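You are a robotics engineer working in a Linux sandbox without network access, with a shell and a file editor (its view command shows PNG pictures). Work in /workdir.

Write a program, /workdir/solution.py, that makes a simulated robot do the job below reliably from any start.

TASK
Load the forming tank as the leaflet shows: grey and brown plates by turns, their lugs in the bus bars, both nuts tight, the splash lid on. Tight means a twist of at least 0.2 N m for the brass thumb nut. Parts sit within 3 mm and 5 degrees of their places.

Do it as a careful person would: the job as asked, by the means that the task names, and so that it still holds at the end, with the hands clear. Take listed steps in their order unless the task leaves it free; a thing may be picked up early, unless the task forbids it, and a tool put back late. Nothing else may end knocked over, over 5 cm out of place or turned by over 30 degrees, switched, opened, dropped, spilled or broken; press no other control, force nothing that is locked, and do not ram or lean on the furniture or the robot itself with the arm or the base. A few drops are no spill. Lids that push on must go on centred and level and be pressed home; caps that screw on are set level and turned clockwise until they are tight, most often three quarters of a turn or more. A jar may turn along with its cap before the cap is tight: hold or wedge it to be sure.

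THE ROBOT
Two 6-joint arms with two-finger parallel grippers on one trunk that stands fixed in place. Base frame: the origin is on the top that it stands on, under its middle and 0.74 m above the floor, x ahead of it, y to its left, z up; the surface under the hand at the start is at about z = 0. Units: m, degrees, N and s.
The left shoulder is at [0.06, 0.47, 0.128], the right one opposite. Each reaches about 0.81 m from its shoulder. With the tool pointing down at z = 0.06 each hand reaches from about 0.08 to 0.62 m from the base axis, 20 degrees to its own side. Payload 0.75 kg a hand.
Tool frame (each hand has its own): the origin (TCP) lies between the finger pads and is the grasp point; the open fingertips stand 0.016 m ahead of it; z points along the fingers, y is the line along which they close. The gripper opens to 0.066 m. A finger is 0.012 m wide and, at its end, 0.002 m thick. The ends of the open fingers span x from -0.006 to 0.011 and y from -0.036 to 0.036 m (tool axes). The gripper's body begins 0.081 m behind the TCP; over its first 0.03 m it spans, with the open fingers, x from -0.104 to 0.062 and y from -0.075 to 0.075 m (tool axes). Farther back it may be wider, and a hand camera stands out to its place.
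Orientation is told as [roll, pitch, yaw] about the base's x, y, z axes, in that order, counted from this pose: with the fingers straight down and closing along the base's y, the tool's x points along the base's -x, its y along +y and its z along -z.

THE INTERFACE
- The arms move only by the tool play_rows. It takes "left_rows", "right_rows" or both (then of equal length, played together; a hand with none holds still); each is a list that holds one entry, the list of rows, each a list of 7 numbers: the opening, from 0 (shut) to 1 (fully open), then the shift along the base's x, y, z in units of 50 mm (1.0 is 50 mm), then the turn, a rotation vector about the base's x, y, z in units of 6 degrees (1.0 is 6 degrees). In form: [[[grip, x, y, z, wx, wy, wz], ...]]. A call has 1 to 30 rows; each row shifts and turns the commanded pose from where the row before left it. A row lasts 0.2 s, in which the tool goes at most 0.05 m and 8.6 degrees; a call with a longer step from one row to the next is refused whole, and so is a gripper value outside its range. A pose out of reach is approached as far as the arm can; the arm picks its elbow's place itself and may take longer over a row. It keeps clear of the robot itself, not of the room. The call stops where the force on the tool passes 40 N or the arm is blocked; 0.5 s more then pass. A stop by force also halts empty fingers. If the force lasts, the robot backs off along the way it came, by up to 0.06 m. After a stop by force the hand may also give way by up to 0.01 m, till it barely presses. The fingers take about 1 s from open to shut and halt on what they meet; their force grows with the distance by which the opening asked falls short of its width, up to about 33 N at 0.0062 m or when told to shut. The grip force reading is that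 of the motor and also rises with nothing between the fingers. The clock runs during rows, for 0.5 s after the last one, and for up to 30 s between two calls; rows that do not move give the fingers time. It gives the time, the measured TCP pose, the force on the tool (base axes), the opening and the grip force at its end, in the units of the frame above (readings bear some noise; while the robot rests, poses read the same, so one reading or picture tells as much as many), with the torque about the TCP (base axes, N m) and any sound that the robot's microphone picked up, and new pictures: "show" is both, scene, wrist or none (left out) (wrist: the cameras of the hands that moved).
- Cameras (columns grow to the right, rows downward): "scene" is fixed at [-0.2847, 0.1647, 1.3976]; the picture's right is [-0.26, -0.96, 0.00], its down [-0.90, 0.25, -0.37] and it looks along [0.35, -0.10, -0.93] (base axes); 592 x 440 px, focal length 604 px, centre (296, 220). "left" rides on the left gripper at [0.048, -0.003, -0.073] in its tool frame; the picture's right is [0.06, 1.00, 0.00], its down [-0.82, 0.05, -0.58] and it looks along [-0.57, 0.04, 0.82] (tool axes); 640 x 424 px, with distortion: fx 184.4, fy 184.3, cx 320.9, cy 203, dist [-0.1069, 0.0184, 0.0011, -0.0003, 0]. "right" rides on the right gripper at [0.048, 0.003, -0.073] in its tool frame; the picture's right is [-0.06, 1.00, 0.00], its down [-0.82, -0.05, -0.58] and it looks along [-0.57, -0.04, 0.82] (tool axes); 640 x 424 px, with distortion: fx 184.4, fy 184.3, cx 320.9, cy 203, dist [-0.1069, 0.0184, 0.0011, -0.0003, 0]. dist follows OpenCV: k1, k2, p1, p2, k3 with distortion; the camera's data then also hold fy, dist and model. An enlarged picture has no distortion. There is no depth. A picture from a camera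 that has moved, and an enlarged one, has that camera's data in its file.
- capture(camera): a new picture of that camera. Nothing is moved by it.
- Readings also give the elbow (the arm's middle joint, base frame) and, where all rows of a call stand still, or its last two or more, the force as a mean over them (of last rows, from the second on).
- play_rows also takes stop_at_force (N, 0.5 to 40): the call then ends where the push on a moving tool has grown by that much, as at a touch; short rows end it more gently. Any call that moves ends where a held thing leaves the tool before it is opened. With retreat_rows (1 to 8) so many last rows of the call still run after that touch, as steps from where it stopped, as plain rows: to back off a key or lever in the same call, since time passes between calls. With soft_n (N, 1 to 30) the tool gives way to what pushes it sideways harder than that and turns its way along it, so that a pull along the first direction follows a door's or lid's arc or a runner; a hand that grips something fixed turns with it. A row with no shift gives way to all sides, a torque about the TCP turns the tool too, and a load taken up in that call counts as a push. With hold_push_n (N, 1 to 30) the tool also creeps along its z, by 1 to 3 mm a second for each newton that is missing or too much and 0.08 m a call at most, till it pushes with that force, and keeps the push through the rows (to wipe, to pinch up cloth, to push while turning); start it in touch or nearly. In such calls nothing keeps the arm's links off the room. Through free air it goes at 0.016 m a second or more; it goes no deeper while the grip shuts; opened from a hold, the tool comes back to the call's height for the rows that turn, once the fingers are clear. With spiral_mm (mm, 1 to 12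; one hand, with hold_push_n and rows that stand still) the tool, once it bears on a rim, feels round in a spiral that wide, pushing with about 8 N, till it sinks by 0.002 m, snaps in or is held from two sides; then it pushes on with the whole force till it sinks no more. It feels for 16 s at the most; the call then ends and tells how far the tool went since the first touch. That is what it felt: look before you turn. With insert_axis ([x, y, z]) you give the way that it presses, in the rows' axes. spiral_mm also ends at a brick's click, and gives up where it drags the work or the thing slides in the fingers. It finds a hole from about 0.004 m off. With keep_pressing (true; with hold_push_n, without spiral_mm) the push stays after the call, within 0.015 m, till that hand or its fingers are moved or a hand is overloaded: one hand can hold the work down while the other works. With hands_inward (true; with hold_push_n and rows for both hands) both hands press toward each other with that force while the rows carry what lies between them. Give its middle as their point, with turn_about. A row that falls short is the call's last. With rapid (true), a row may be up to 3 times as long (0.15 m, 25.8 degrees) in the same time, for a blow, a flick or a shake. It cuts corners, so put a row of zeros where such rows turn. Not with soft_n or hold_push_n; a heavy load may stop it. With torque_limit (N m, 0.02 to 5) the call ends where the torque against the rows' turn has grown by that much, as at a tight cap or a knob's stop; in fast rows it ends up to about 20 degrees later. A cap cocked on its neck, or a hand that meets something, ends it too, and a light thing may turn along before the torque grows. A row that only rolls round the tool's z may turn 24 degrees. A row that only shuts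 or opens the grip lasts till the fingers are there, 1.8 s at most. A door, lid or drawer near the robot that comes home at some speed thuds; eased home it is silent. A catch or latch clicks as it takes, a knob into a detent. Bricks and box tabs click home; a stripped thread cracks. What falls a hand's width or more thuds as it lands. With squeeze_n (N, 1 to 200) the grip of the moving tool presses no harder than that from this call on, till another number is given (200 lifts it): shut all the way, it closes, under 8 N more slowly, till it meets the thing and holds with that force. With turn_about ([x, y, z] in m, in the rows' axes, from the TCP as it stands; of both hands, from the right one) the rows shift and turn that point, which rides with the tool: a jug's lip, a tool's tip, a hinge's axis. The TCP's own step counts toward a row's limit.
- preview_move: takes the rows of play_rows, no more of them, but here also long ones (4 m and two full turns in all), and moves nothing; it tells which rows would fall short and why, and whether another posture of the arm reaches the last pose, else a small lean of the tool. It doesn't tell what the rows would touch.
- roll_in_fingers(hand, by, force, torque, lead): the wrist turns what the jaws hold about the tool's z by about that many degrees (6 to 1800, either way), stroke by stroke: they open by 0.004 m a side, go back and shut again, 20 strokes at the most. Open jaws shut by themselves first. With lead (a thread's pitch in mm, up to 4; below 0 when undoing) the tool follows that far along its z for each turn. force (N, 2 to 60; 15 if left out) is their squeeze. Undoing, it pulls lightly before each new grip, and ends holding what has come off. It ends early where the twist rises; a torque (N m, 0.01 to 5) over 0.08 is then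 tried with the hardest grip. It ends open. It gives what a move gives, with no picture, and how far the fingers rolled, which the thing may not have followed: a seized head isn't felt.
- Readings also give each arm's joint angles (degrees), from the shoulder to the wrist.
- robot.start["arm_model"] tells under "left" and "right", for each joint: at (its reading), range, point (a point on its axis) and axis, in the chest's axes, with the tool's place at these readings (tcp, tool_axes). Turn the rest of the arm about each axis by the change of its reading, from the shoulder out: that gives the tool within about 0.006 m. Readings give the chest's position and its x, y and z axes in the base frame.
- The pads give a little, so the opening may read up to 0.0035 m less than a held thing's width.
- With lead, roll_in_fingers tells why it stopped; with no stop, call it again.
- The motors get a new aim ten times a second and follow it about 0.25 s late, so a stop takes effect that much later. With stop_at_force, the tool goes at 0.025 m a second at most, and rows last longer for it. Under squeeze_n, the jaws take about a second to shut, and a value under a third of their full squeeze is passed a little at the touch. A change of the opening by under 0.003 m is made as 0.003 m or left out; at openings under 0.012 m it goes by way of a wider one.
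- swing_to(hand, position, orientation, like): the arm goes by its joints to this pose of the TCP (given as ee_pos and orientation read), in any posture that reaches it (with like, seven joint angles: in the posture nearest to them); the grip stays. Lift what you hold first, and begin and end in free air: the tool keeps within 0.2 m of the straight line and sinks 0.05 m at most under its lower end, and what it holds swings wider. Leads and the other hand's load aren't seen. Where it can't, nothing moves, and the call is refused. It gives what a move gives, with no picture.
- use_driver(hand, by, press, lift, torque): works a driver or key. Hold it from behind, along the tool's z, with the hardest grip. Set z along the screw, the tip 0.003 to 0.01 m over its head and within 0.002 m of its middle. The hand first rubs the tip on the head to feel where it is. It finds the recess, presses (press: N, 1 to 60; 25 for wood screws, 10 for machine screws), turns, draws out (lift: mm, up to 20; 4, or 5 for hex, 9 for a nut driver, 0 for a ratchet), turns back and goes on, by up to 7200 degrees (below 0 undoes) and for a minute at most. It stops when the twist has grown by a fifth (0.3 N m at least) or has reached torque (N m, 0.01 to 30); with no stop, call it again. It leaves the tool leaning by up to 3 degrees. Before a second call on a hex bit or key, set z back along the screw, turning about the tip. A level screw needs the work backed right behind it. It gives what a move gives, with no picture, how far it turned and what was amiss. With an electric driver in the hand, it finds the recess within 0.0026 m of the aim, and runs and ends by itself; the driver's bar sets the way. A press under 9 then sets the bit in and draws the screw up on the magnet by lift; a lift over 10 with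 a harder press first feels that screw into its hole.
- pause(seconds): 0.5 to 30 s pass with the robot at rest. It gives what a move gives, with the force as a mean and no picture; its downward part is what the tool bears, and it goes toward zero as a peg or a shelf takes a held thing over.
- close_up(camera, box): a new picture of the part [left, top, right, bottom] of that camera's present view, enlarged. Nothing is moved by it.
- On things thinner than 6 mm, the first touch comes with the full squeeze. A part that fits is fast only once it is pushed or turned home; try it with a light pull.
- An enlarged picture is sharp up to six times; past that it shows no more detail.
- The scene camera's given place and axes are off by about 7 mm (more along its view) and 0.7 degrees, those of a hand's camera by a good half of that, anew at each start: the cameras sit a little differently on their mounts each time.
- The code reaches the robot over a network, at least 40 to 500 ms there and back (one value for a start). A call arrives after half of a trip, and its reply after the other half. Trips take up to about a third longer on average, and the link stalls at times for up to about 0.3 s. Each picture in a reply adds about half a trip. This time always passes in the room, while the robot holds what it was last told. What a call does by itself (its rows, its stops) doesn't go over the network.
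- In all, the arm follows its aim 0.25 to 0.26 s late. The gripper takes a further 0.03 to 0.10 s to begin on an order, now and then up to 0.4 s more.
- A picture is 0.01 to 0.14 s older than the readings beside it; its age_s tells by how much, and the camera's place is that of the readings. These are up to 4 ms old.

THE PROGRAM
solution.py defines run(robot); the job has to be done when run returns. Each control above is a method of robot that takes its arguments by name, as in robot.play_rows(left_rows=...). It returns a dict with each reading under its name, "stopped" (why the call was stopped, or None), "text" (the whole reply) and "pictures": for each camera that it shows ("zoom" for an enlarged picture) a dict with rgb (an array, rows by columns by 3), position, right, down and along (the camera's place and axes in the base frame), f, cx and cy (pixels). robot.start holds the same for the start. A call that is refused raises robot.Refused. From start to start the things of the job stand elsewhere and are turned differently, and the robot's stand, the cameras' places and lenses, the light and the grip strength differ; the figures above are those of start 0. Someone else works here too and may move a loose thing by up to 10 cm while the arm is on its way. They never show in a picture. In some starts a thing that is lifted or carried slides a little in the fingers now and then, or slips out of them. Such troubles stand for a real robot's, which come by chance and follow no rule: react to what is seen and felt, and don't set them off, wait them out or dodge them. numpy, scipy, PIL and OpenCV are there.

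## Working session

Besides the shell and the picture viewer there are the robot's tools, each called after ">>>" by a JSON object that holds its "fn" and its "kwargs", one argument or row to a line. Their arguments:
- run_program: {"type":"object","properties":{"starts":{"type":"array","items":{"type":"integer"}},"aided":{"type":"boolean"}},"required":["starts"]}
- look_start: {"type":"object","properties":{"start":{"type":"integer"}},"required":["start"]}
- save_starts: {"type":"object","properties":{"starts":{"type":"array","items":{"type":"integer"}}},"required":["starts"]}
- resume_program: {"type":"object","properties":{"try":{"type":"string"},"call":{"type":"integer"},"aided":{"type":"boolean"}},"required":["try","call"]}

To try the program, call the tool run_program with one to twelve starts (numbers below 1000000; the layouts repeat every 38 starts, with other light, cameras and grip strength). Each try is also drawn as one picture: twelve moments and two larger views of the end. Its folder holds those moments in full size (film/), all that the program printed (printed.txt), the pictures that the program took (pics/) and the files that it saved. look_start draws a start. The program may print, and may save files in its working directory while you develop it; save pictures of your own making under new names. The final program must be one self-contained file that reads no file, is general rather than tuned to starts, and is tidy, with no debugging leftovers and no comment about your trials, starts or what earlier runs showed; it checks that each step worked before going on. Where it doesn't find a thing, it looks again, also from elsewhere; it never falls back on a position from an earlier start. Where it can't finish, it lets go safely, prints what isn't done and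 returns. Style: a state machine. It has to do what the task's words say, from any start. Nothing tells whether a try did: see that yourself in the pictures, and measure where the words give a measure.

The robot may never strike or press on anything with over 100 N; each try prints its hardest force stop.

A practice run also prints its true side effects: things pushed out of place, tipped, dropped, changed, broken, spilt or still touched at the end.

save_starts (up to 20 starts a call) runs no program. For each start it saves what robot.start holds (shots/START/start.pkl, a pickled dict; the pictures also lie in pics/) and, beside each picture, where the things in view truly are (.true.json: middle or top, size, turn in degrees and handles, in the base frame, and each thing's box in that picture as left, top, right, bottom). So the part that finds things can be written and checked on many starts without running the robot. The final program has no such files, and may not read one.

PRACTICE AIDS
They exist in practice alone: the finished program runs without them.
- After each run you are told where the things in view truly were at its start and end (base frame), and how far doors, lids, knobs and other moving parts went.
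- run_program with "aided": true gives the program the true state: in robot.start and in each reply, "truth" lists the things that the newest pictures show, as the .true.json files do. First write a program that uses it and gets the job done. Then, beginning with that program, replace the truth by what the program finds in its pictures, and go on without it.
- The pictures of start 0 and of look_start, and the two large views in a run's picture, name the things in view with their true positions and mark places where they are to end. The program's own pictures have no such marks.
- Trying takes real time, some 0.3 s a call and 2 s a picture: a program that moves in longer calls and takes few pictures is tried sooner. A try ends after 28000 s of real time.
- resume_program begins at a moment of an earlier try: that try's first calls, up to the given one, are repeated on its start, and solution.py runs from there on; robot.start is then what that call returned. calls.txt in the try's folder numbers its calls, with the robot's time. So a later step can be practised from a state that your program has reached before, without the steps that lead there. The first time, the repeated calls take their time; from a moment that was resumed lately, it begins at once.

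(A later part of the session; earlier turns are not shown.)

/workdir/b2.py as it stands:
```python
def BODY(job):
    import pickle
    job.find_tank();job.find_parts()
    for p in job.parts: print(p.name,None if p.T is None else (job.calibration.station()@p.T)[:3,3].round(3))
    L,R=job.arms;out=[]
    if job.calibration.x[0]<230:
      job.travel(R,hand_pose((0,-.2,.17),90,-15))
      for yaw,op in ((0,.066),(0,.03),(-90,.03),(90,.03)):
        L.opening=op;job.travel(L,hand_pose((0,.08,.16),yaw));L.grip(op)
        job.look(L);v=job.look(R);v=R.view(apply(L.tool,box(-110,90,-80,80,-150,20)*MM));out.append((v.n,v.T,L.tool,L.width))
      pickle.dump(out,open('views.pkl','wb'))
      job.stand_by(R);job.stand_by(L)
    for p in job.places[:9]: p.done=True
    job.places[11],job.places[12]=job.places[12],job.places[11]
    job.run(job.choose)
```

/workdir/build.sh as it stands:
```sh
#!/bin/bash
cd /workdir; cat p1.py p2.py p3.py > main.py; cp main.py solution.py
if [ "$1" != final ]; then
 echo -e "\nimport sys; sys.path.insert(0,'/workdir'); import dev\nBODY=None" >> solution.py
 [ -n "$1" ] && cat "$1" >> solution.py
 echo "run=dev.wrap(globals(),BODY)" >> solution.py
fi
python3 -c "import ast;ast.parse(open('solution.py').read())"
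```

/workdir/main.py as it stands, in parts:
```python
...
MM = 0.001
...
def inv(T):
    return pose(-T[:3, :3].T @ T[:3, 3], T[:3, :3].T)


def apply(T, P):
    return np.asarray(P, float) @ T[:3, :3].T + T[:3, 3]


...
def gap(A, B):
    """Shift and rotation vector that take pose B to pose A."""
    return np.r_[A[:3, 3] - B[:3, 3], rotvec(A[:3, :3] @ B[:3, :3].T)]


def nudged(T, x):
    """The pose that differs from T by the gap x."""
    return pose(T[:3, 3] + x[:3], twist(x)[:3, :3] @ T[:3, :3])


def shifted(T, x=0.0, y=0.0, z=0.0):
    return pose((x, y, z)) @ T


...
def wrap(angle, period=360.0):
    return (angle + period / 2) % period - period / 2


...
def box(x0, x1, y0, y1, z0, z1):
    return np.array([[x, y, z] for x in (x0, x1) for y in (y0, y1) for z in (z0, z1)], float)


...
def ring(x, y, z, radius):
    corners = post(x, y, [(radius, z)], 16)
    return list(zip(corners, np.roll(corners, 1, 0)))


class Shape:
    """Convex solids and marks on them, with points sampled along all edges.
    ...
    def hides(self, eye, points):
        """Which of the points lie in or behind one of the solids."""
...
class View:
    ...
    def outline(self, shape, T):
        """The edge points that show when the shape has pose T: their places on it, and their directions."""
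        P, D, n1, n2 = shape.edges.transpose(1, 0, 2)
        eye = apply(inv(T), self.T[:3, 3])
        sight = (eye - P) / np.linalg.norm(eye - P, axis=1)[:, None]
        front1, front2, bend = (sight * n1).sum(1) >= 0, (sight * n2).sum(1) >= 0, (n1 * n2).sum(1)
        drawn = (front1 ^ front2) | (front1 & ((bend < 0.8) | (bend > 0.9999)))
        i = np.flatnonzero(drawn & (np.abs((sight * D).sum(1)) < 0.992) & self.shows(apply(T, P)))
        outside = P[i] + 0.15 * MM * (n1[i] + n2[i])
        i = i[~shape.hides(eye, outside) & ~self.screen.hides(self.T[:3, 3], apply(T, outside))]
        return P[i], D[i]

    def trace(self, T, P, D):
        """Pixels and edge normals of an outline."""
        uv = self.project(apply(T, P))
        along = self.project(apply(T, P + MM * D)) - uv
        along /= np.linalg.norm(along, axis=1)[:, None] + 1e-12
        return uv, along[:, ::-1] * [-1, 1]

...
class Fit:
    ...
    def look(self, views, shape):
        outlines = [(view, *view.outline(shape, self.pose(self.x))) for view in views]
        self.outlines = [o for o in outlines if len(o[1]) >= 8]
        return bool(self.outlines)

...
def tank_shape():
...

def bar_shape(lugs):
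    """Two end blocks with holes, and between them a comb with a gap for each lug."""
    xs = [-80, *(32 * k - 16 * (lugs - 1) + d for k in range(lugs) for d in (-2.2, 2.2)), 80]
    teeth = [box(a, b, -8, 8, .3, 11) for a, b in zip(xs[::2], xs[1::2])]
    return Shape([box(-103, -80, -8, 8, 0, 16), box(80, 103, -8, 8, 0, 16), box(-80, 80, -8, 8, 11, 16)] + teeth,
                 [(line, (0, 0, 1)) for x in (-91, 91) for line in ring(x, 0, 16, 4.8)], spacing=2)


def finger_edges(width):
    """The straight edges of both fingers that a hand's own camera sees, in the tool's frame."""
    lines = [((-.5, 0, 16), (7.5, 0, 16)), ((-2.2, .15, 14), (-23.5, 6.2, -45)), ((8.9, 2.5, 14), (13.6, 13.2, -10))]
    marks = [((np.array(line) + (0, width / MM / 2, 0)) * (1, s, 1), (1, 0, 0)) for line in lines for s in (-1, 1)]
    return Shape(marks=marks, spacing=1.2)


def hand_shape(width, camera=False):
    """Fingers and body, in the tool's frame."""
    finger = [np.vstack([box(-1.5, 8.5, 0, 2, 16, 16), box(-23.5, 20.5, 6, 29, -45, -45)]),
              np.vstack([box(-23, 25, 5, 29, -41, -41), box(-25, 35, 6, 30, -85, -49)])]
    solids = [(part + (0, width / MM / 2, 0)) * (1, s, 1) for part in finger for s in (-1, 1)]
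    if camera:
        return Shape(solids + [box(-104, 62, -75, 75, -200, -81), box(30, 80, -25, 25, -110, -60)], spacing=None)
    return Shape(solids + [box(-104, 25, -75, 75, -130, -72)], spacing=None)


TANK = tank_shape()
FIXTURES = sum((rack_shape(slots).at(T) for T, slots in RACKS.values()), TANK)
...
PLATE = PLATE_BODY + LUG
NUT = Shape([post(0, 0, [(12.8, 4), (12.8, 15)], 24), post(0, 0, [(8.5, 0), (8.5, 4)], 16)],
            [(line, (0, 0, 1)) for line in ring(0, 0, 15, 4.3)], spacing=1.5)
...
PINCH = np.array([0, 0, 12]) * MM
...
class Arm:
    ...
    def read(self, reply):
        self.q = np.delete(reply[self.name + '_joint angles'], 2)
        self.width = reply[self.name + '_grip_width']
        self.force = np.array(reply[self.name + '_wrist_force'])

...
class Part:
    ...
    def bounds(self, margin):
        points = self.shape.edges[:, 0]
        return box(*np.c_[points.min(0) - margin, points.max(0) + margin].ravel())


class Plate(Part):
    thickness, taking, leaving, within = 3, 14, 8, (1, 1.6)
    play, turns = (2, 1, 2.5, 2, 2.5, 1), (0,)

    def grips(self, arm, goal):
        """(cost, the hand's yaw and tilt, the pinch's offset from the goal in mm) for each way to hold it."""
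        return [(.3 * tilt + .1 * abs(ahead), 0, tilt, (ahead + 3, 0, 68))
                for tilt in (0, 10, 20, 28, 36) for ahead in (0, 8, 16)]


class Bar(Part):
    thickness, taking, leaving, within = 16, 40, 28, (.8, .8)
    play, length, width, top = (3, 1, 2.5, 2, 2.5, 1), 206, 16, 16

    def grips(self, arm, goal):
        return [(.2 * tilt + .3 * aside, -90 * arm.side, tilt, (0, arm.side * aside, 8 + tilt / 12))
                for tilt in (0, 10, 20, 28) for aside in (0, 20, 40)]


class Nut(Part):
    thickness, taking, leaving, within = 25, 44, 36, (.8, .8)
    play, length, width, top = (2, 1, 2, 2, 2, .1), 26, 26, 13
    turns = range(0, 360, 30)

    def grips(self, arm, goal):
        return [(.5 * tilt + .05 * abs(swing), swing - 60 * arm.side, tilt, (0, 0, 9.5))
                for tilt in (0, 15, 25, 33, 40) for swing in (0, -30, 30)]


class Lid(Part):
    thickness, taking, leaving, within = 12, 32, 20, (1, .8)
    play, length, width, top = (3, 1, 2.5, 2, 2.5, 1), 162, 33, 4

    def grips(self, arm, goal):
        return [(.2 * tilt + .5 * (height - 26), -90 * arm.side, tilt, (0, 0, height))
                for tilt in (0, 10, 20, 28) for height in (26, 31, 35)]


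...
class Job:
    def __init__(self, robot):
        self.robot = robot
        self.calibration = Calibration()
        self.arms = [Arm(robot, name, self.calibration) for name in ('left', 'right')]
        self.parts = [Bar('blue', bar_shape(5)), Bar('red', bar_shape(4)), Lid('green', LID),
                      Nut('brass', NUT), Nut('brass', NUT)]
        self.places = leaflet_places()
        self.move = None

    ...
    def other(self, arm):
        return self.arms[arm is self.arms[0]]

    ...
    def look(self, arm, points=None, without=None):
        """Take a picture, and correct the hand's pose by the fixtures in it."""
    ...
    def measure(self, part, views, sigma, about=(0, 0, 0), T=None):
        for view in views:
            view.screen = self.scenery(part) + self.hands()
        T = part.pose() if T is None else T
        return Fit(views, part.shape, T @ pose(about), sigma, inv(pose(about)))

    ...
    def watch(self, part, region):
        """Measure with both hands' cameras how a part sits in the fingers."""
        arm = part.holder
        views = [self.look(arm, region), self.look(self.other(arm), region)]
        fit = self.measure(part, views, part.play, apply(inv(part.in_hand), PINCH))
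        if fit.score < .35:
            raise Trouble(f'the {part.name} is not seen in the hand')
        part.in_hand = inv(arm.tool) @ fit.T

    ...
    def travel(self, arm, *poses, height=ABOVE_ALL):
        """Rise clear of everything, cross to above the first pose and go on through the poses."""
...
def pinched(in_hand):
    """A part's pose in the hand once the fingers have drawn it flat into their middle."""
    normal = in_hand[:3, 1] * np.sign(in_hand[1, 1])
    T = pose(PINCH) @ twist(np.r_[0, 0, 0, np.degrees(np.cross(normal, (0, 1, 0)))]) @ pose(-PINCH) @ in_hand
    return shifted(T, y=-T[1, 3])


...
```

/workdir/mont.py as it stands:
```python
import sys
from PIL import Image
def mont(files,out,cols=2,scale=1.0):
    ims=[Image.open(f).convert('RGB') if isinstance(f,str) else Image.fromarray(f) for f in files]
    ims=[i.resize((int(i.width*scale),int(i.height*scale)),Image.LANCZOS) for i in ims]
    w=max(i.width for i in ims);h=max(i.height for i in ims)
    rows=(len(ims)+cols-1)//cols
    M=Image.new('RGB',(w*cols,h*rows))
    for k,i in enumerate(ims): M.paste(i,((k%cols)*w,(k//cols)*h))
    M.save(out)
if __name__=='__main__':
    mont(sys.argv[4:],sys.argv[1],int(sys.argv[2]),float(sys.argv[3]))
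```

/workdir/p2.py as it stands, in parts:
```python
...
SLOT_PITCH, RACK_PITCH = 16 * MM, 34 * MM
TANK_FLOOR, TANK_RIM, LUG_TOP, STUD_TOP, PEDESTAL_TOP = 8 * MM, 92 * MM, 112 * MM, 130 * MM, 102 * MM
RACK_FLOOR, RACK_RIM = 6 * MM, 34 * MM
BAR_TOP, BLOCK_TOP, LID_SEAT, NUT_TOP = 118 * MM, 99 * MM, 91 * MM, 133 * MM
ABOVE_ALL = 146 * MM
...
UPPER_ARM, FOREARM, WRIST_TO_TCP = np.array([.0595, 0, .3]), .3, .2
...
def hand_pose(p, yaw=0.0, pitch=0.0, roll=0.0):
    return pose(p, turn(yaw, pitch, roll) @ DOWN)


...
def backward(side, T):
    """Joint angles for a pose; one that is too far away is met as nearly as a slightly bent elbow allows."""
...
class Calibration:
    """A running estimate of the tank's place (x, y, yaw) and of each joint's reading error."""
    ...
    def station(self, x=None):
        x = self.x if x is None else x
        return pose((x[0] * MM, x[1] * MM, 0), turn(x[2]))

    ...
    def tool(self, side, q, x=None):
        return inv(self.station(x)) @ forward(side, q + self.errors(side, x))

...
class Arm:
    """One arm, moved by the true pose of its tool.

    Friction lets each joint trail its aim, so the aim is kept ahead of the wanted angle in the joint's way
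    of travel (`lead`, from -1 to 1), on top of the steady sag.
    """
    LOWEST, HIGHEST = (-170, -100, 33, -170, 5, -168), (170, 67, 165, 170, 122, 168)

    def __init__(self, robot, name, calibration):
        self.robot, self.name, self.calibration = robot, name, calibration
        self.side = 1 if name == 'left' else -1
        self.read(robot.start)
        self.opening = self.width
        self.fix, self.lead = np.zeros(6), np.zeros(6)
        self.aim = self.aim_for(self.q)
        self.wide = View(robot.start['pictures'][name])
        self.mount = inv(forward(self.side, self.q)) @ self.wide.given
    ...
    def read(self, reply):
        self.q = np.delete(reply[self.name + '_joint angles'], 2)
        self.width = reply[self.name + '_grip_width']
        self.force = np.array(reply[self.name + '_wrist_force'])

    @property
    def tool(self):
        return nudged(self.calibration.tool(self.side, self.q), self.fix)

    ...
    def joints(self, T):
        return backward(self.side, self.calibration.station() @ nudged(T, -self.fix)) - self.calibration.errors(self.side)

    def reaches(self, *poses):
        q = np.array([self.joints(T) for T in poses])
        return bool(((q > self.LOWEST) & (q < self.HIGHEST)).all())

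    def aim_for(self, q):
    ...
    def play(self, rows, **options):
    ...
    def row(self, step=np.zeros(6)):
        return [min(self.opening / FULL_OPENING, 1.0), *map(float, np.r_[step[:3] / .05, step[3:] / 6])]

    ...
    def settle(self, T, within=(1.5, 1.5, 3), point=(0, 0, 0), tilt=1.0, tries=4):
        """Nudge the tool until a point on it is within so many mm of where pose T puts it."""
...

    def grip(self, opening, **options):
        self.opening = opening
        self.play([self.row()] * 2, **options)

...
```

View /workdir/v/a.png

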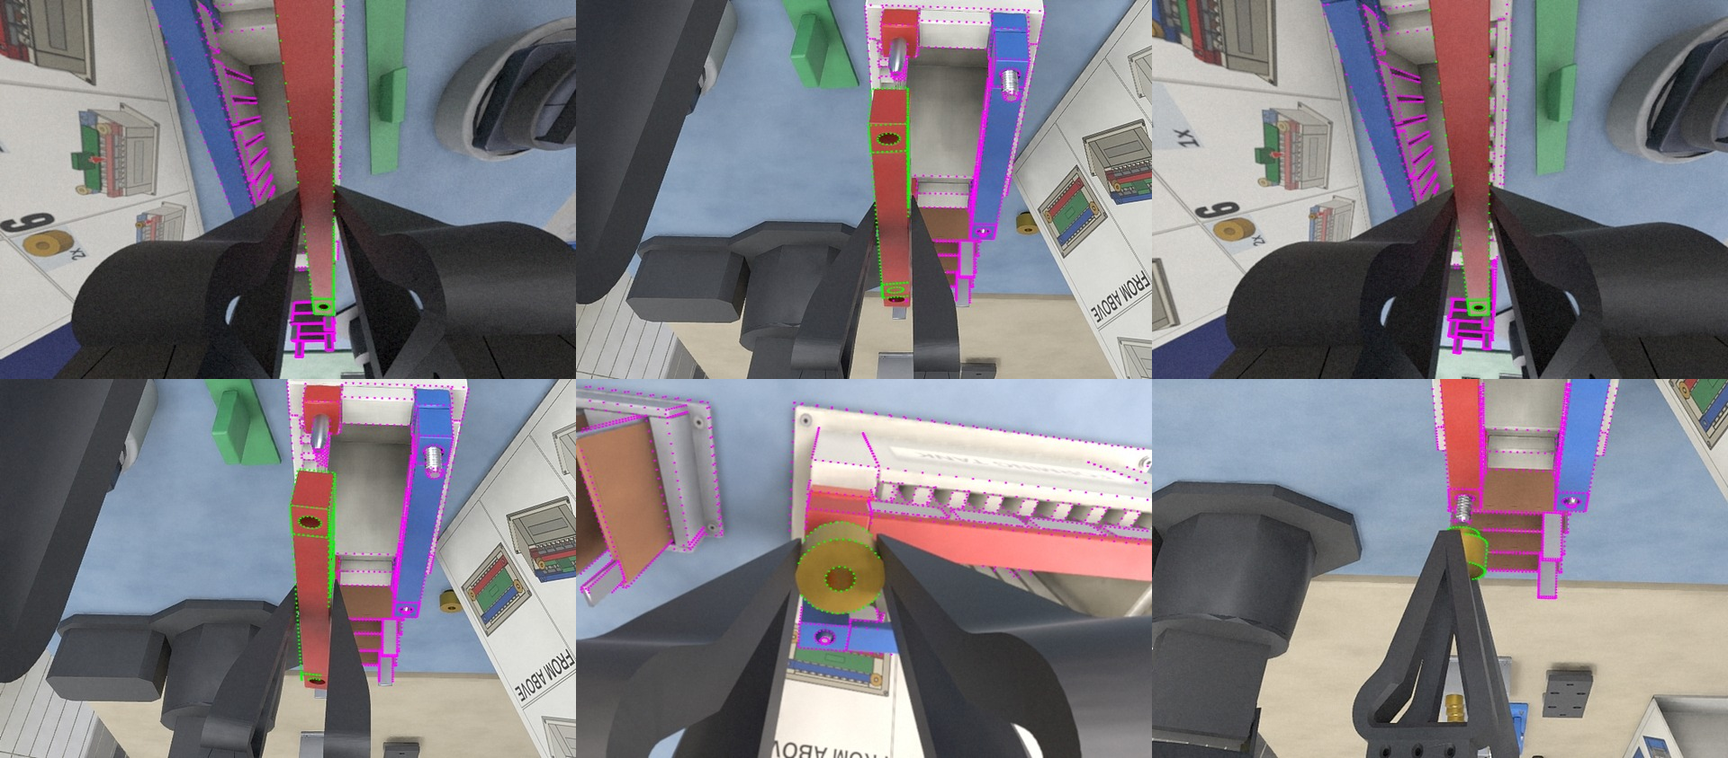

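View /workdir/v/b.png

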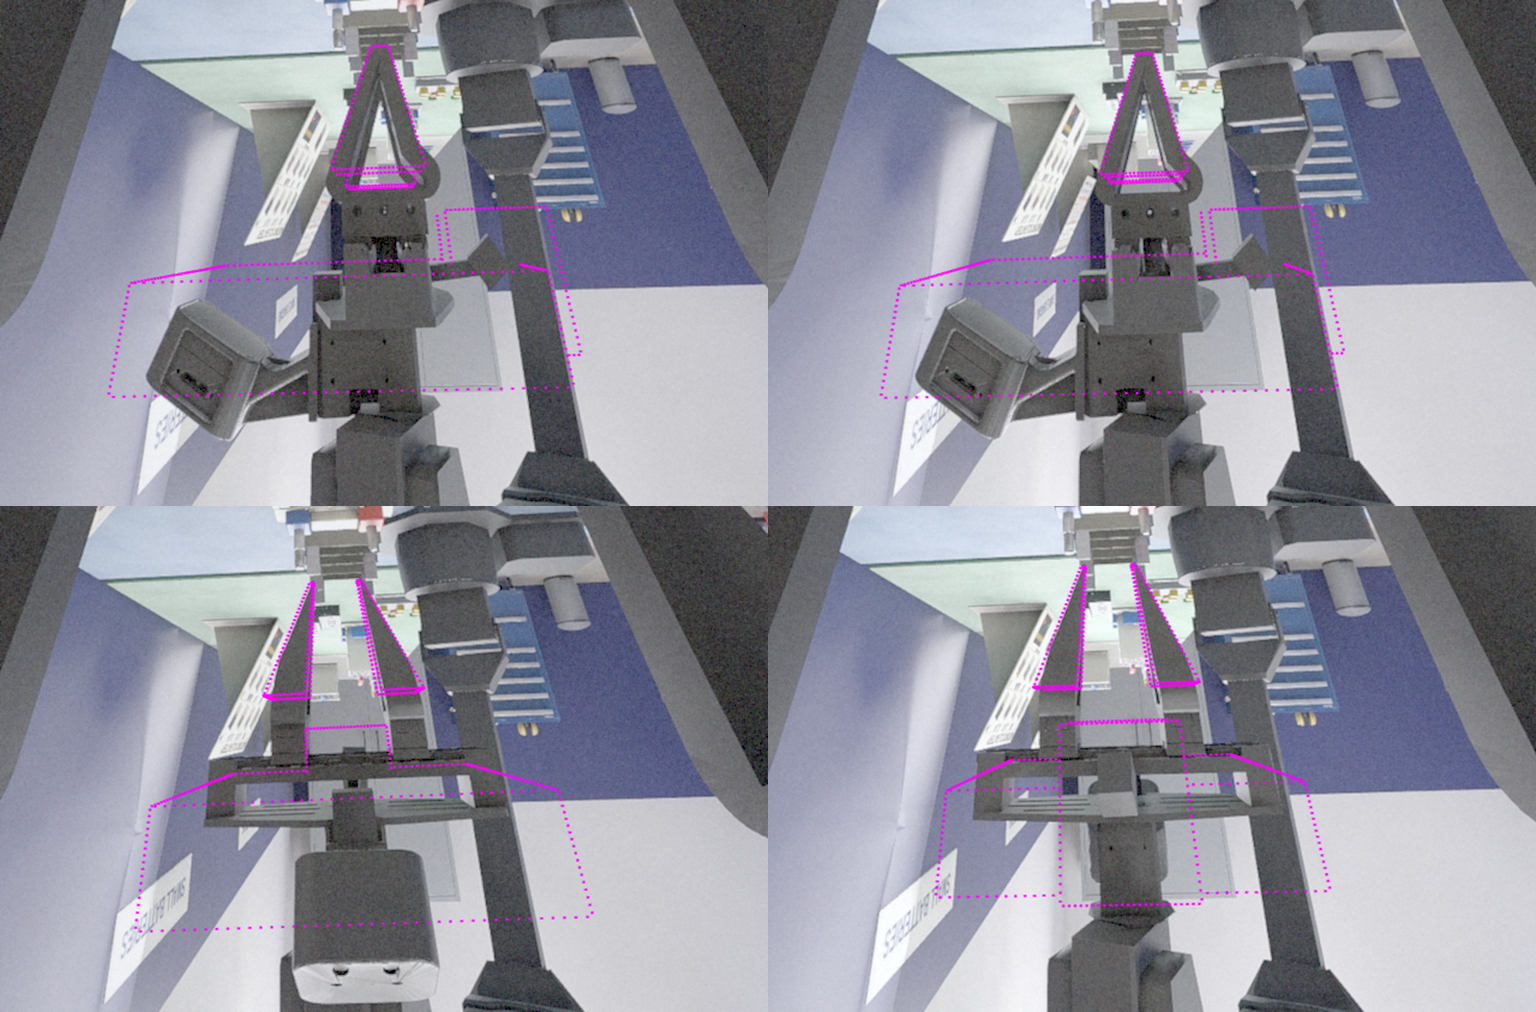

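```bash
cd /workdir && python3 - <<'E'
s=open('p2.py').read()
a=s.index("def bar_shape");b=s.index("def finger_edges")
s=s[:a]+s[b:]
s=s.replace("NUT = Shape([post","""BAR = Shape([box(-103, -80, -8, 8, 0, 16), box(-80, 80, -8, 8, 0, 16), box(80, 103, -8, 8, 0, 16)],
            [(line, (0, 0, 1)) for x in (-91, 91) for line in ring(x, 0, 16, 4.8)], spacing=2)
NUT = Shape([post""")
a=s.index("def hand_shape");b=s.index("TANK = tank_shape()")
s=s[:a]+'''def hand_shape(width, camera=False):
    """Fingers, rail, wrist and the block behind it, in the tool's frame; the camera only where asked for."""
    finger = [np.vstack([box(-1.5, 8.5, 0, 2, 16, 16), box(-23.5, 20.5, 6, 29, -45, -45)]),
              np.vstack([box(-23, 25, 5, 29, -41, -41), box(-25, 35, 6, 30, -85, -49)])]
    fingers = [(part + (0, width / MM / 2, 0)) * (1, s, 1) for part in finger for s in (-1, 1)]
    body = [box(-30, 25, -76, 76, -110, -74), box(-32, 32, -32, 32, -200, -110), box(-104, -30, -24, 24, -145, -85)]
    return Shape(fingers + body + [box(25, 62, -12, 12, -92, -66)] * camera, spacing=None)


'''+s[b:]
open('p2.py','w').write(s)
s=open('p1.py').read()
s=s.replace('''        i = i[~shape.hides(eye, outside) & ~self.screen.hides(self.T[:3, 3], apply(T, outside))]
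        return P[i], D[i]
''','''        i = i[~shape.hides(eye, outside) & ~self.screen.hides(self.T[:3, 3], apply(T, outside))]
        uv, normal = self.trace(T, P[i], D[i])
        i = i[np.unique(np.c_[uv // 4, abs(normal[:, 0]) > .7], axis=0, return_index=True)[1]]
        return P[i], D[i]
''')
open('p1.py','w').write(s)
s=open('p3.py').read()
s=s.replace("Bar('blue', bar_shape(5)), Bar('red', bar_shape(4))","Bar('blue', BAR), Bar('red', BAR)")
s=s.replace("fit = self.measure(part, views, part.play, apply(inv(part.in_hand), PINCH))","fit = self.measure(part, views, part.play, apply(inv(part.in_hand), PINCH), arm.tool @ pinched(part.in_hand))")
s=s.replace("play, length, width, top = (3, 1, 2.5, 2, 2.5, 1), 206","play, length, width, top = (3, 1, 2.5, .3, 2, .7), 206")
s=s.replace("play, length, width, top = (3, 1, 2.5, 2, 2.5, 1), 162","play, length, width, top = (3, 1, 2.5, .7, 2, .7), 162")
s=s.replace("(2, 1, 2, 2, 2, .1), 26","(2, 1, 2, .5, 1.5, .1), 26")
s=s.replace("(2, 1, 2.5, 2, 2.5, 1), (0,)","(2, 1, 2.5, 1.2, 2.5, 1), (0,)")
s=s.replace('''        return [(.3 * tilt + .1 * abs(ahead), 0, tilt, (ahead + 3, 0, 68))
                for tilt in (0, 10, 20, 28, 36) for ahead in (0, 8, 16)]''','''        return [(.3 * tilt + .1 * ahead + (height - 68), 0, tilt, (ahead + 3, 0, height))
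                for tilt in (0, 10, 20, 28, 36) for ahead in (0, 8, 16) for height in (68, 73)]''')
open('p3.py','w').write(s)
E
./build.sh b2.py; cat > rpl.py <<'E'
import sys,dev,os
G={'__name__':'sol'};exec(compile(open('main.py').read(),'main.py','exec'),G)
body=None
if len(sys.argv)>2: exec(open(sys.argv[2]).read(),G);body=G['BODY']
os.makedirs('rp',exist_ok=True);dev.wrap(G,body,'rp')(None,f'runs/{sys.argv[1]}/log.pkl')
E
rm -rf rp; python3 rpl.py 012_start10 b2.py 2>&1 | tail -22; grep measure rp/fits.txt | tail -5 | cut -c1-180; python3 pl.py l 10 18 22 9 21 25 31 33 3 19 30
```

```text
[10 13s] brown [0.2 0.6]
[10 13s] brown [0.79 0.22]
[10 13s] brown [0.46 0.81]
[10 13s] brown [0.86 0.24]
[10 13s] blue bar [0.01 0.25 0.  ]
[10 13s] red bar [ 0.05 -0.22  0.  ]
[10 13s] green lid [ 0.11 -0.01  0.  ]
[10 13s] brass nut [ 0.31 -0.34 -0.  ]
[10 13s] brass nut [ 0.26 -0.35 -0.  ]
[10 13s] grey plate [0.2  0.22 0.01]
[10 13s] grey plate [0.2  0.25 0.01]
[10 13s] grey plate [0.2  0.29 0.01]
[10 13s] grey plate [0.2  0.32 0.01]
[10 13s] grey plate [0.2  0.35 0.01]
[10 13s] brown plate [ 0.21 -0.27  0.01]
[10 13s] brown plate [ 0.21 -0.24  0.01]
[10 13s] brown plate [ 0.21 -0.2   0.01]
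[10 13s] brown plate [ 0.21 -0.17  0.01]
[34 52s] MOVE left blue bar -> blue bar 0.0 [-90.   0.   0.] 0
[39 59s] grip 0.04 [-0.5 -1.8 -0.5 -0.2  0.2 -0.1]
[40 61s] carried 0.0158
replay diverged at 41: play_rows vs close_up
7 measure<find_parts [7] [0.67] [81] x [ 0.06 -0.51 -0.09 -0.35 -0.03 -0.04] sig [0.7 1.  0.5 2.  0.5 0.7] left [0.46 0.49 0.49 0.37 0.38 0.26] 0.1s
10 measure<find_parts [10] [0.75] [81] x [-0.22 -0.21 -0.02 -0.01 -0.05 -0.11] sig [0.7 1.  0.5 2.  0.5 0.7] left [0.47 0.68 0.49 0.51 0.4  0.3 ] 0.0s
10 measure<find_parts [10] [0.8] [83] x [-0.25  0.08  0.   -0.02 -0.14 -0.1 ] sig [0.7 1.  0.5 2.  0.5 0.7] left [0.44 0.83 0.48 0.63 0.39 0.37] 0.0s
10 measure<find_parts [10] [0.82] [87] x [-0.4   0.57  0.07 -2.8  -0.11 -0.18] sig [0.7 1.  0.5 2.  0.5 0.7] left [0.42 0.88 0.48 0.7  0.38 0.47] 0.1s
10 measure<find_parts [10] [0.73] [82] x [-0.32 -0.01  0.    0.1  -0.09 -0.29] sig [0.7 1.  0.5 2.  0.5 0.7] left [0.45 0.93 0.48 0.72 0.39 0.51] 0.1s
10 [210.  30.] l>blue t0 c0 h0/0 e69 | r>red t0 c0 h0/0 e53 | r>brass t24 c12 h0/0 e49 | r>brass t0 c0 h0/0 e84 | r>green t9 c18 h4/0 e60 5s
18 [260.  30.] l>blue t0 c0 h0/0 e62 | r>red t0 c1 h0/0 e46 | r>brass t24 c15 h0/0 e41 | r>brass t0 c0 h0/0 e79 | l>green t0 c4 h0/0 e60 1s
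22 [260. -20.] l>blue t9 c2 h0/0 e57 | r>red t0 c0 h0/0 e67 | r>brass t14 c8 h0/0 e45 | r>brass t0 c0 h0/0 e91 | r>green t0 c4 h0/0 e57 2s
9 [310.  30.] l>blue t0 c0 h0/0 e51 | r>red t9 c2 h0/0 e54 | r>brass t33 c16 h0/0 e48 | r>brass t0 c0 h0/0 e72 | l>green t0 c22 h6/0 e50 3s
21 [310.  30.] l>blue t0 c0 h0/0 e51 | l>red t9 c2 h0/0 e74 | r>brass t33 c16 h0/0 e48 | r>brass t0 c0 h0/0 e72 | l>green t9 c18 h4/0 e64 3s
25 [310.  30.] l>blue t0 c0 h0/0 e51 | r>red t9 c2 h0/0 e54 | r>brass t33 c16 h0/0 e48 | r>brass t0 c0 h0/0 e72 | r>green t19 c4 h0/0 e60 1s
31 [310.  30.] l>blue t0 c0 h0/0 e51 | r>red t9 c2 h0/0 e54 | r>brass t33 c17 h0/0 e48 | r>brass t0 c0 h0/0 e72 | l>green t0 c4 h0/0 e50 1s
33 [310.  30.] l>blue t0 c0 h0/0 e51 | r>red t9 c2 h0/0 e54 | r>brass t33 c17 h0/0 e48 | r>brass t0 c0 h0/0 e72 | l>green t0 c4 h0/0 e50 1s
3 [310.  30.] l>blue t0 c0 h0/0 e51 | r>red t9 c2 h0/0 e54 | r>brass t33 c16 h0/0 e48 | r>brass t0 c0 h0/0 e72 | l>green t0 c0 h0/0 e53 1s
19 [310.  30.] l>blue t0 c0 h0/0 e51 | r>red t9 c2 h0/0 e54 | r>brass t33 c16 h0/0 e48 | r>brass t0 c0 h0/0 e72 | l>green t0 c0 h0/0 e53 1s
30 [260. -20.] l>blue t9 c2 h0/0 e57 | r>red t0 c0 h0/0 e67 | r>brass t14 c8 h0/0 e45 | r>brass t0 c0 h0/0 e91 | r>green t0 c0 h0/0 e59 1s
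```

```bash
cd /workdir && ls runs/012_start0/ck; tail -5 runs/012_start0/calls.txt | cut -c1-200; python3 - <<'E'
s=open('p2.py').read()
s=s.replace("body = [box(-30, 25, -76, 76, -110, -74),","body = [box(-30, 25, -76, 76, -110, -80 if camera else -74),")
s=s.replace('''        return bool(((q > self.LOWEST) & (q < self.HIGHEST)).all())
''','''        shoulder = np.array([.06, self.side * .47])
        for T in poses:
            out = apply(self.calibration.station() @ T, (0, 0, -WRIST_TO_TCP))[:2] - shoulder
            if np.linalg.norm(shoulder + out * np.clip(-shoulder @ out / (out @ out), 0, 1)) < self.MAST_DISTANCE:
                return False
        return bool(((q > self.LOWEST) & (q < self.HIGHEST)).all())
''')
s=s.replace("(170, 67, 165, 170, 122, 168)\n","(170, 67, 165, 170, 122, 168)\n    MAST_DISTANCE = .09\n")
open('p2.py','w').write(s)
E
cat > b3.py <<'E'
CK='/workdir/runs/012_start0/ck/0087_tighten.pkl'
def BODY(job):
    place=next(p for p in job.places if not p.done);nut=place.part;arm=job.arms[1]
    def see():
        v=job.look(arm,apply(nut.T,nut.bounds(.025)),without=nut);w=job.look(job.other(arm),apply(nut.T,nut.bounds(.025)),without=nut)
        f=job.measure(nut,[v,w],(.5,.5,4,1,1,.1));nut.T=f.T;print('nut',np.round(f.scores,2),(gap(f.T,place.T)/Calibration.UNIT).round(1),'hand',(gap(arm.tool,hand_pose(f.T[:3,3],60))/Calibration.UNIT).round(1))
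    see()
    grip=lambda:hand_pose(np.r_[place.T[:2,3],nut.T[2,3]+.0215],60)
    arm.opening=.036
    arm.settle(shifted(grip(),z=.02),(1.5,1.5,5),PINCH,1.5)
    arm.settle(grip(),(.8,.8,1.5),PINCH,.7,6)
    see()
    for by in (180,360,720,720):
        r=job.robot.roll_in_fingers(hand=arm.name,by=by,force=15,torque=.3,lead=1.25);arm.read(r)
        print({k:v for k,v in r.items() if k not in('text','pictures') and not k.startswith(('left','chest'))})
        see()
E
./build.sh b3.py
```

```text
0010_choose.pkl
0016_insert.pkl
0036_choose.pkl
0043_insert.pkl
0065_choose.pkl
0072_insert.pkl
0087_choose.pkl
0087_tighten.pkl
83 104.3 s close_up
84 106.3 s play_rows
85 107.8 s play_rows
86 108.8 s play_rows
87 108.9 s close_up
```

>>> {"fn": "resume_program", "kwargs": {
  "try": "012_start0",
  "call": 87,
  "aided": true
}}

```text
start 0: the program ran to its end; ended at 328 s after 21 calls; force stops 0; side effects: none; picture: runs/013_start0/film.png
truly, at the start (base frame, m): small negative plate middle [0.305, 0.356, 0.058], turned -90.0 degrees; small negative plate middle [0.305, 0.325, 0.058], turned 90.0 degrees; small negative plate middle [0.305, 0.288, 0.058], turned -90.0 degrees; small negative plate middle [0.305, 0.254, 0.058], turned 90.0 degrees; small negative plate middle [0.305, 0.223, 0.058], turned -90.0 degrees; small positive plate middle [0.305, -0.171, 0.058], turned -90.0 degrees; small positive plate middle [0.305, -0.202, 0.058], turned 90.0 degrees; small positive plate middle [0.305, -0.239, 0.058], turned -90.0 degrees; small positive plate middle [0.305, -0.273, 0.058], turned 90.0 degrees; red bus bar middle [0.141, -0.272, 0.008], turned 86.0 degrees; blue bus bar middle [0.059, 0.242, 0.008], turned 88.0 degrees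; splash lid middle [0.175, 0.064, 0.02], turned -103.0 degrees; brass thumb nut middle [0.322, -0.344, 0.008], turned 21.0 degrees; brass thumb nut middle [0.381, -0.378, 0.008], turned 169.0 degrees; tank leaflet middle [0.504, 0.09, 0.133], turned -100.0 degrees
truly, at the end (base frame, m): small negative plate middle [0.305, 0.356, 0.058], turned -90.0 degrees; small negative plate middle [0.305, 0.325, 0.058], turned 90.0 degrees; small negative plate middle [0.305, 0.288, 0.058], turned -90.0 degrees; small negative plate middle [0.305, 0.254, 0.058], turned 90.0 degrees; small negative plate middle [0.305, 0.223, 0.058], turned -90.0 degrees; small positive plate middle [0.305, -0.171, 0.058], turned -90.0 degrees; small positive plate middle [0.305, -0.202, 0.058], turned 90.0 degrees; small positive plate middle [0.305, -0.239, 0.058], turned -90.0 degrees; small positive plate middle [0.305, -0.273, 0.058], turned 90.0 degrees; red bus bar middle [0.284, 0.029, 0.111], turned 90.0 degrees; blue bus bar middle [0.337, 0.029, 0.111], turned 90.0 degrees; splash lid middle [0.175, 0.064, 0.02], turned -103.0 degrees; brass thumb nut middle [0.322, -0.344, 0.008], turned 21.0 degrees; brass thumb nut middle [0.283, -0.061, 0.129], turned -42.0 degrees; tank leaflet middle [0.504, 0.09, 0.133], turned -100.0 degrees
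: [{'name': 'small negative plate', 'centre': [0.305, 0.356, 0.058], 'size': [0.003, 0.076, 0.104], 'yaw': -90.0, 'tilt': 2, 'foot_top_z': [0.006, 0.11]}, {'name': 'small negative plate', 'centre': [0.305, 0.325, 0.058], 'size': [0.003, 0.076, 0.104], 'yaw': 90.0, 'tilt': 2, 'foot_top_z': [0.006, 0.11]}, {'name': 'small negative plate', 'centre': [0.305, 0.288, 0.058], 'size': [0.003, 0.076, 0.104], 'yaw': -90.0, 'tilt': 2, 'foot_top_z': [0.006, 0.11]}, {'name': 'small negative plate', 'centre': [0.305, 0.254, 0.058], 'size': [0.003, 0.076, 0.104], 'yaw': 90.0, 'tilt': 2, 'foot_top_z': [0.006, 0.11]}, {'name': 'small negative plate', 'centre': [0.305, 0.223, 0.058], 'size': [0.003, 0.076, 0.104], 'yaw': -90.0, 'tilt': 2, 'foot_top_z': [0.006, 0.11]}, {'name': 'small positive plate', 'centre': [0.305, -0.171, 0.058], 'size': [0.003, 0.076, 0.104], 'yaw': -90.0, 'tilt': 2, 'foot_top_z': [0.006, 0.11]}, {'name': 'small positive plate', 'centre': [0.305, -0.202, 0.058], 'size': [0.003, 0.076, 0.104], 'yaw': 90.0, 'tilt': 2, 'foot_top_z': [0.006, 0.11]}, {'name': 'small positive plate', 'centre': [0.305, -0.239, 0.058], 'size': [0.003, 0.076, 0.104], 'yaw': -90.0, 'tilt': 2, 'foot_top_z': [0.006, 0.11]}, {'name': 'small positive plate', 'centre': [0.305, -0.273, 0.058], 'size': [0.003, 0.076, 0.104], 'yaw': 90.0, 'tilt': 2, 'foot_top_z': [0.006, 0.11]}, {'name': 'red bus bar', 'centre': [0.284, 0.029, 0.111], 'size': [0.206, 0.016, 0.016], 'yaw': 90.0, 'tilt': 0, 'foot_top_z': [0.103, 0.119]}, {'name': 'blue bus bar', 'centre': [0.337, 0.029, 0.111], 'size': [0.206, 0.016, 0.016], 'yaw': 90.0, 'tilt': 0, 'foot_top_z': [0.103, 0.119]}, {'name': 'splash lid', 'centre': [0.175, 0.064, 0.02], 'size': [0.162, 0.033, 0.04], 'yaw': -103.0, 'tilt': 0, 'foot_top_z': [0.0, 0.04]}, {'name':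 'brass thumb nut', 'centre': [0.322, -0.344, 0.008], 'size': [0.026, 0.026, 0.015], 'yaw': 21.0, 'tilt': 0, 'foot_top_z': [0.0, 0.015]}, {'name': 'brass thumb nut', 'centre': [0.283, -0.061, 0.129], 'size': [0.026, 0.026, 0.015], 'yaw': -42.0, 'tilt': 0, 'foot_top_z': [0.122, 0.137]}, {'name': 'tank leaflet', 'centre': [0.504, 0.09, 0.133], 'size': [0.42, 0.193, 0.265], 'yaw': -100.0, 'tilt': 0, 'foot_top_z': [0.0, 0.265]}]}
[21 327s] nut [0.74 0.74] [-0.5  0.5  3.8 -0.4 -0.4  0. ] hand [   3.4   15.5   16.3    0.    -0.7 -149.7]
real 294 s, in calls 289 s, cpu 5 s, calls 21, cal [308.83  27.82   0.45  -1.27  -0.28   0.23   1.7    1.88  -2.34   2.02   0.08  -0.29  -4.73  -0.65   2.02]
```

```bash
cd /workdir && cut -c1-900 runs/013_start0/printed.txt | sed 's/truth.*//' ; ls runs/013_start0 runs/013_start0/fits; python3 mont.py v/a.png 3 0.8 runs/013_start0/fits/00{06,07,09,10,20,21}.jpg
```

```text
[2 109s] nut [0.84 0.82] [-0.1  0.1  7.9  0.1  0.1 -0. ] hand [  0.7  -1.9  66.6   0.2   0.  -49.7]
[9 116s] nut [0.78 0.82] [-0.   0.1  7.9  0.1  0.   0. ] hand [ 0.2 -0.  21.2 -0.3  0.1 -0.4]
  TEXT roll_in_fingers ['fingers rolled: 180.0', 'strokes: 3']
[10 135s] {'stopped': None, 't': 135.0, 'right_ee_pos': [0.2802, -0.065, 0.1463], 'right_orientation': [-3.4, 3.1, -67.4], 'right_wrist_force': [2.2, 2.9, 0.9], 'right_mean force': [1.44, 2.85, 0.03], 'right_moment': [-0.03, -0.06, 0.02], 'right_grip_width': 0.0375, 'right_grip_force': 0.0, 'right_joint angles': [59.5, 21.7, 0.0, 75.9, 4.6, 83.3, 126.2], 'right_elbow': [0.1442, -0.3271, 0.3851], 'fingers rolled': 180.0, 'strokes': 3, '
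[12 135s] nut [0.83 0.86] [ 0.1 -0.4  7.2  0.2  0.  -0. ] hand [  -0.9    0.6   19.5    0.2    0.4 -127.2]
  TEXT roll_in_fingers ['fingers rolled: 251.0', 'strokes: 6']
[13 197s] {'stopped': None, 't': 197.4, 'right_ee_pos': [0.2809, -0.0648, 0.1437], 'right_orientation': [-3.9, 1.3, -85.0], 'right_wrist_force': [-1.1, -1.9, -1.1], 'right_mean force': [-0.89, -1.85, -0.14], 'right_moment': [0.07, 0.0, -0.02], 'right_grip_width': 0.0576, 'right_grip_force': 0.1, 'right_joint angles': [59.7, 22.2, 0.0, 75.6, 4.0, 83.5, 144.1], 'right_elbow': [0.1451, -0.3248, 0.3828], 'fingers rolled': 251.0, 'strokes': 6, '
[15 197s] nut [0.77 0.85] [ 0.1  0.5  6.7 -0.2  0.   0. ] hand [  -0.     1.4   18.4    0.5   -0.4 -144.8]
  TEXT roll_in_fingers ['fingers rolled: 430.0', 'strokes: 7']
[16 264s] {'stopped': None, 't': 263.9, 'right_ee_pos': [0.2794, -0.0667, 0.1423], 'right_orientation': [-4.2, 0.0, -91.8], 'right_wrist_force': [-0.5, -1.5, -0.6], 'right_mean force': [-0.2, 0.06, -1.15], 'right_moment': [0.05, -0.13, -0.03], 'right_grip_width': 0.0375, 'right_grip_force': 0.1, 'right_joint angles': [59.9, 22.3, 0.0, 75.7, 3.7, 84.0, 151.2], 'right_elbow': [0.1452, -0.3241, 0.3832], 'fingers rolled': 430.0, 'strokes': 7, '
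[18 264s] nut [0.8  0.83] [-0.1  0.6  5.2 -0.2 -0.2  0. ] hand [  -1.6   -0.6   18.3    0.5   -1.6 -151.7]
  TEXT roll_in_fingers ['fingers rolled: 481.0', 'strokes: 5']
[19 327s] {'stopped': None, 't': 326.9, 'right_ee_pos': [0.2848, -0.0516, 0.1378], 'right_orientation': [-4.6, 0.4, -89.8], 'right_wrist_force': [-2.0, -1.8, 0.0], 'right_mean force': [-2.18, -3.5, -1.23], 'right_moment': [-0.11, 0.08, -0.03], 'right_grip_width': 0.066, 'right_grip_force': 0.1, 'right_joint angles': [60.0, 25.7, 0.0, 71.2, 4.2, 85.1, 149.3], 'right_elbow': [0.1521, -0.3109, 0.373], 'fingers rolled': 481.0, 'strokes': 5, '
[21 327s] nut [0.74 0.74] [-0.5  0.5  3.8 -0.4 -0.4  0. ] hand [   3.4   15.5   16.3    0.    -0.7 -149.7]
real 294 s, in calls 289 s, cpu 5 s, calls 21, cal [308.83  27.82   0.45  -1.27  -0.28   0.23   1.7    1.88  -2.34   2.02   0.08  -0.29  -4.73  -0.65   2.02]
runs/013_start0:
calls.txt
ck
film
film.png
fits
fits.txt
log.pkl
pics
printed.txt
solution.py

runs/013_start0/fits:
0001.jpg
0002.jpg
0008.jpg
0009.jpg
0011.jpg
0012.jpg
0014.jpg
0015.jpg
0017.jpg
0018.jpg
0020.jpg
0021.jpgTraceback (most recent call last):
  File "/workdir/mont.py", line 12, in <module>
    mont(sys.argv[4:],sys.argv[1],int(sys.argv[2]),float(sys.argv[3]))
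    ~~~~^^^^^^^^^^^^^^^^^^^^^^^^^^^^^^^^^^^^^^^^^^^^^^^^^^^^^^^^^^^^^^
  File "/workdir/mont.py", line 4, in mont
    ims=[Image.open(f).convert('RGB') if isinstance(f,str) else Image.fromarray(f) for f in files]
         ~~~~~~~~~~^^^
    fp = builtins.open(filename, "rb")
FileNotFoundError: [Errno 2] No such file or directory: 'runs/013_start0/fits/0006.jpg'
```

```bash
cd /workdir && python3 - <<'E'
s=open('p2.py').read()
s=s.replace("130 * MM, 102 * MM","130 * MM, 103 * MM").replace("BAR_TOP, BLOCK_TOP, LID_SEAT, NUT_TOP = 118 * MM, 99 * MM, 91 * MM, 133 * MM","BAR_TOP, BLOCK_TOP, LID_SEAT, NUT_TOP = 119 * MM, 99 * MM, 91 * MM, 134 * MM")
s=s.replace('''        self.force = np.array(reply[self.name + '_wrist_force'])
''','''        self.force = np.array(reply[self.name + '_wrist_force'])
        self.torque = reply[self.name + '_moment'][2]
''')
s=s.replace('''    def grip(self, opening, **options):''','''    def roll(self, angle, rate=22.0, **options):
        """Turn the wrist alone about the tool's z, so many degrees a row; False if that was stopped."""
        n = int(np.ceil(abs(angle) / rate))
        step = np.r_[0, 0, 0, self.aim[:3, 2] * angle / n]
        self.aim = nudged(self.aim, step * n)
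        return not self.play([self.row(step)] * n, **options)['stopped']

    def grip(self, opening, **options):''')
open('p2.py','w').write(s)
E
cat > b3.py <<'E'
CK='/workdir/runs/012_start0/ck/0087_tighten.pkl'
def BODY(job):
    place=next(p for p in job.places if not p.done);nut=place.part;arm=job.arms[1];place.T[2,3]=.119
    def see():
        v=job.look(arm,apply(nut.T,nut.bounds(.025)),without=nut);w=job.look(job.other(arm),apply(nut.T,nut.bounds(.025)),without=nut)
        f=job.measure(nut,[v,w],(.5,.5,4,1,1,.1));nut.T=f.T;print('nut',np.round(f.scores,2),(gap(f.T,place.T)/Calibration.UNIT).round(1))
    def tell(w): print(w,'q6',arm.q[5],'lag',round(backward(arm.side,arm.aim)[5]-arm.q[5],1),'tq',arm.torque,'w',arm.width,'F',arm.force,'at',((arm.tool[:3,3]-place.T[:3,3])*1e3).round(1),[t['yaw'] for t in job.robot.truth if 'nut' in t['name'] and t['centre'][2]>.1])
    see()
    T=hand_pose(place.T[:3,3],60);q=arm.joints(T);yaw=60+q[5]*1+140
    grip=lambda:hand_pose(np.r_[place.T[:2,3],nut.T[2,3]+.0215],yaw)
    print(arm.joints(grip()))
    arm.opening=.036
    job.travel(arm,shifted(grip(),z=.02))
    arm.settle(grip(),(.8,.8,1.5),PINCH,.7,6)
    see()
    for k in range(11):
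        arm.grip(0,squeeze_n=10);tell('shut')
        ok=arm.roll(280,torque_limit=.1);tell('turned')
        arm.grip(.036,squeeze_n=200)
        if not ok: break
        arm.roll(-280);tell('back')
        nut.T=shifted(nut.T,z=-.00097)
        if k%3==2: see()
        arm.settle(grip(),(1.5,1.5,2),PINCH,1.5,3)
    see()
    if arm.q[5]>60: arm.roll(-90)
    arm.grip(0);tell('shut')
    for k in range(14):
        ok=arm.roll(3);tell('tight')
        if abs(arm.torque)>.4: break
    arm.grip(.036);tell('open')
    see()
E
./build.sh b3.py
```

```text
(no output)
```

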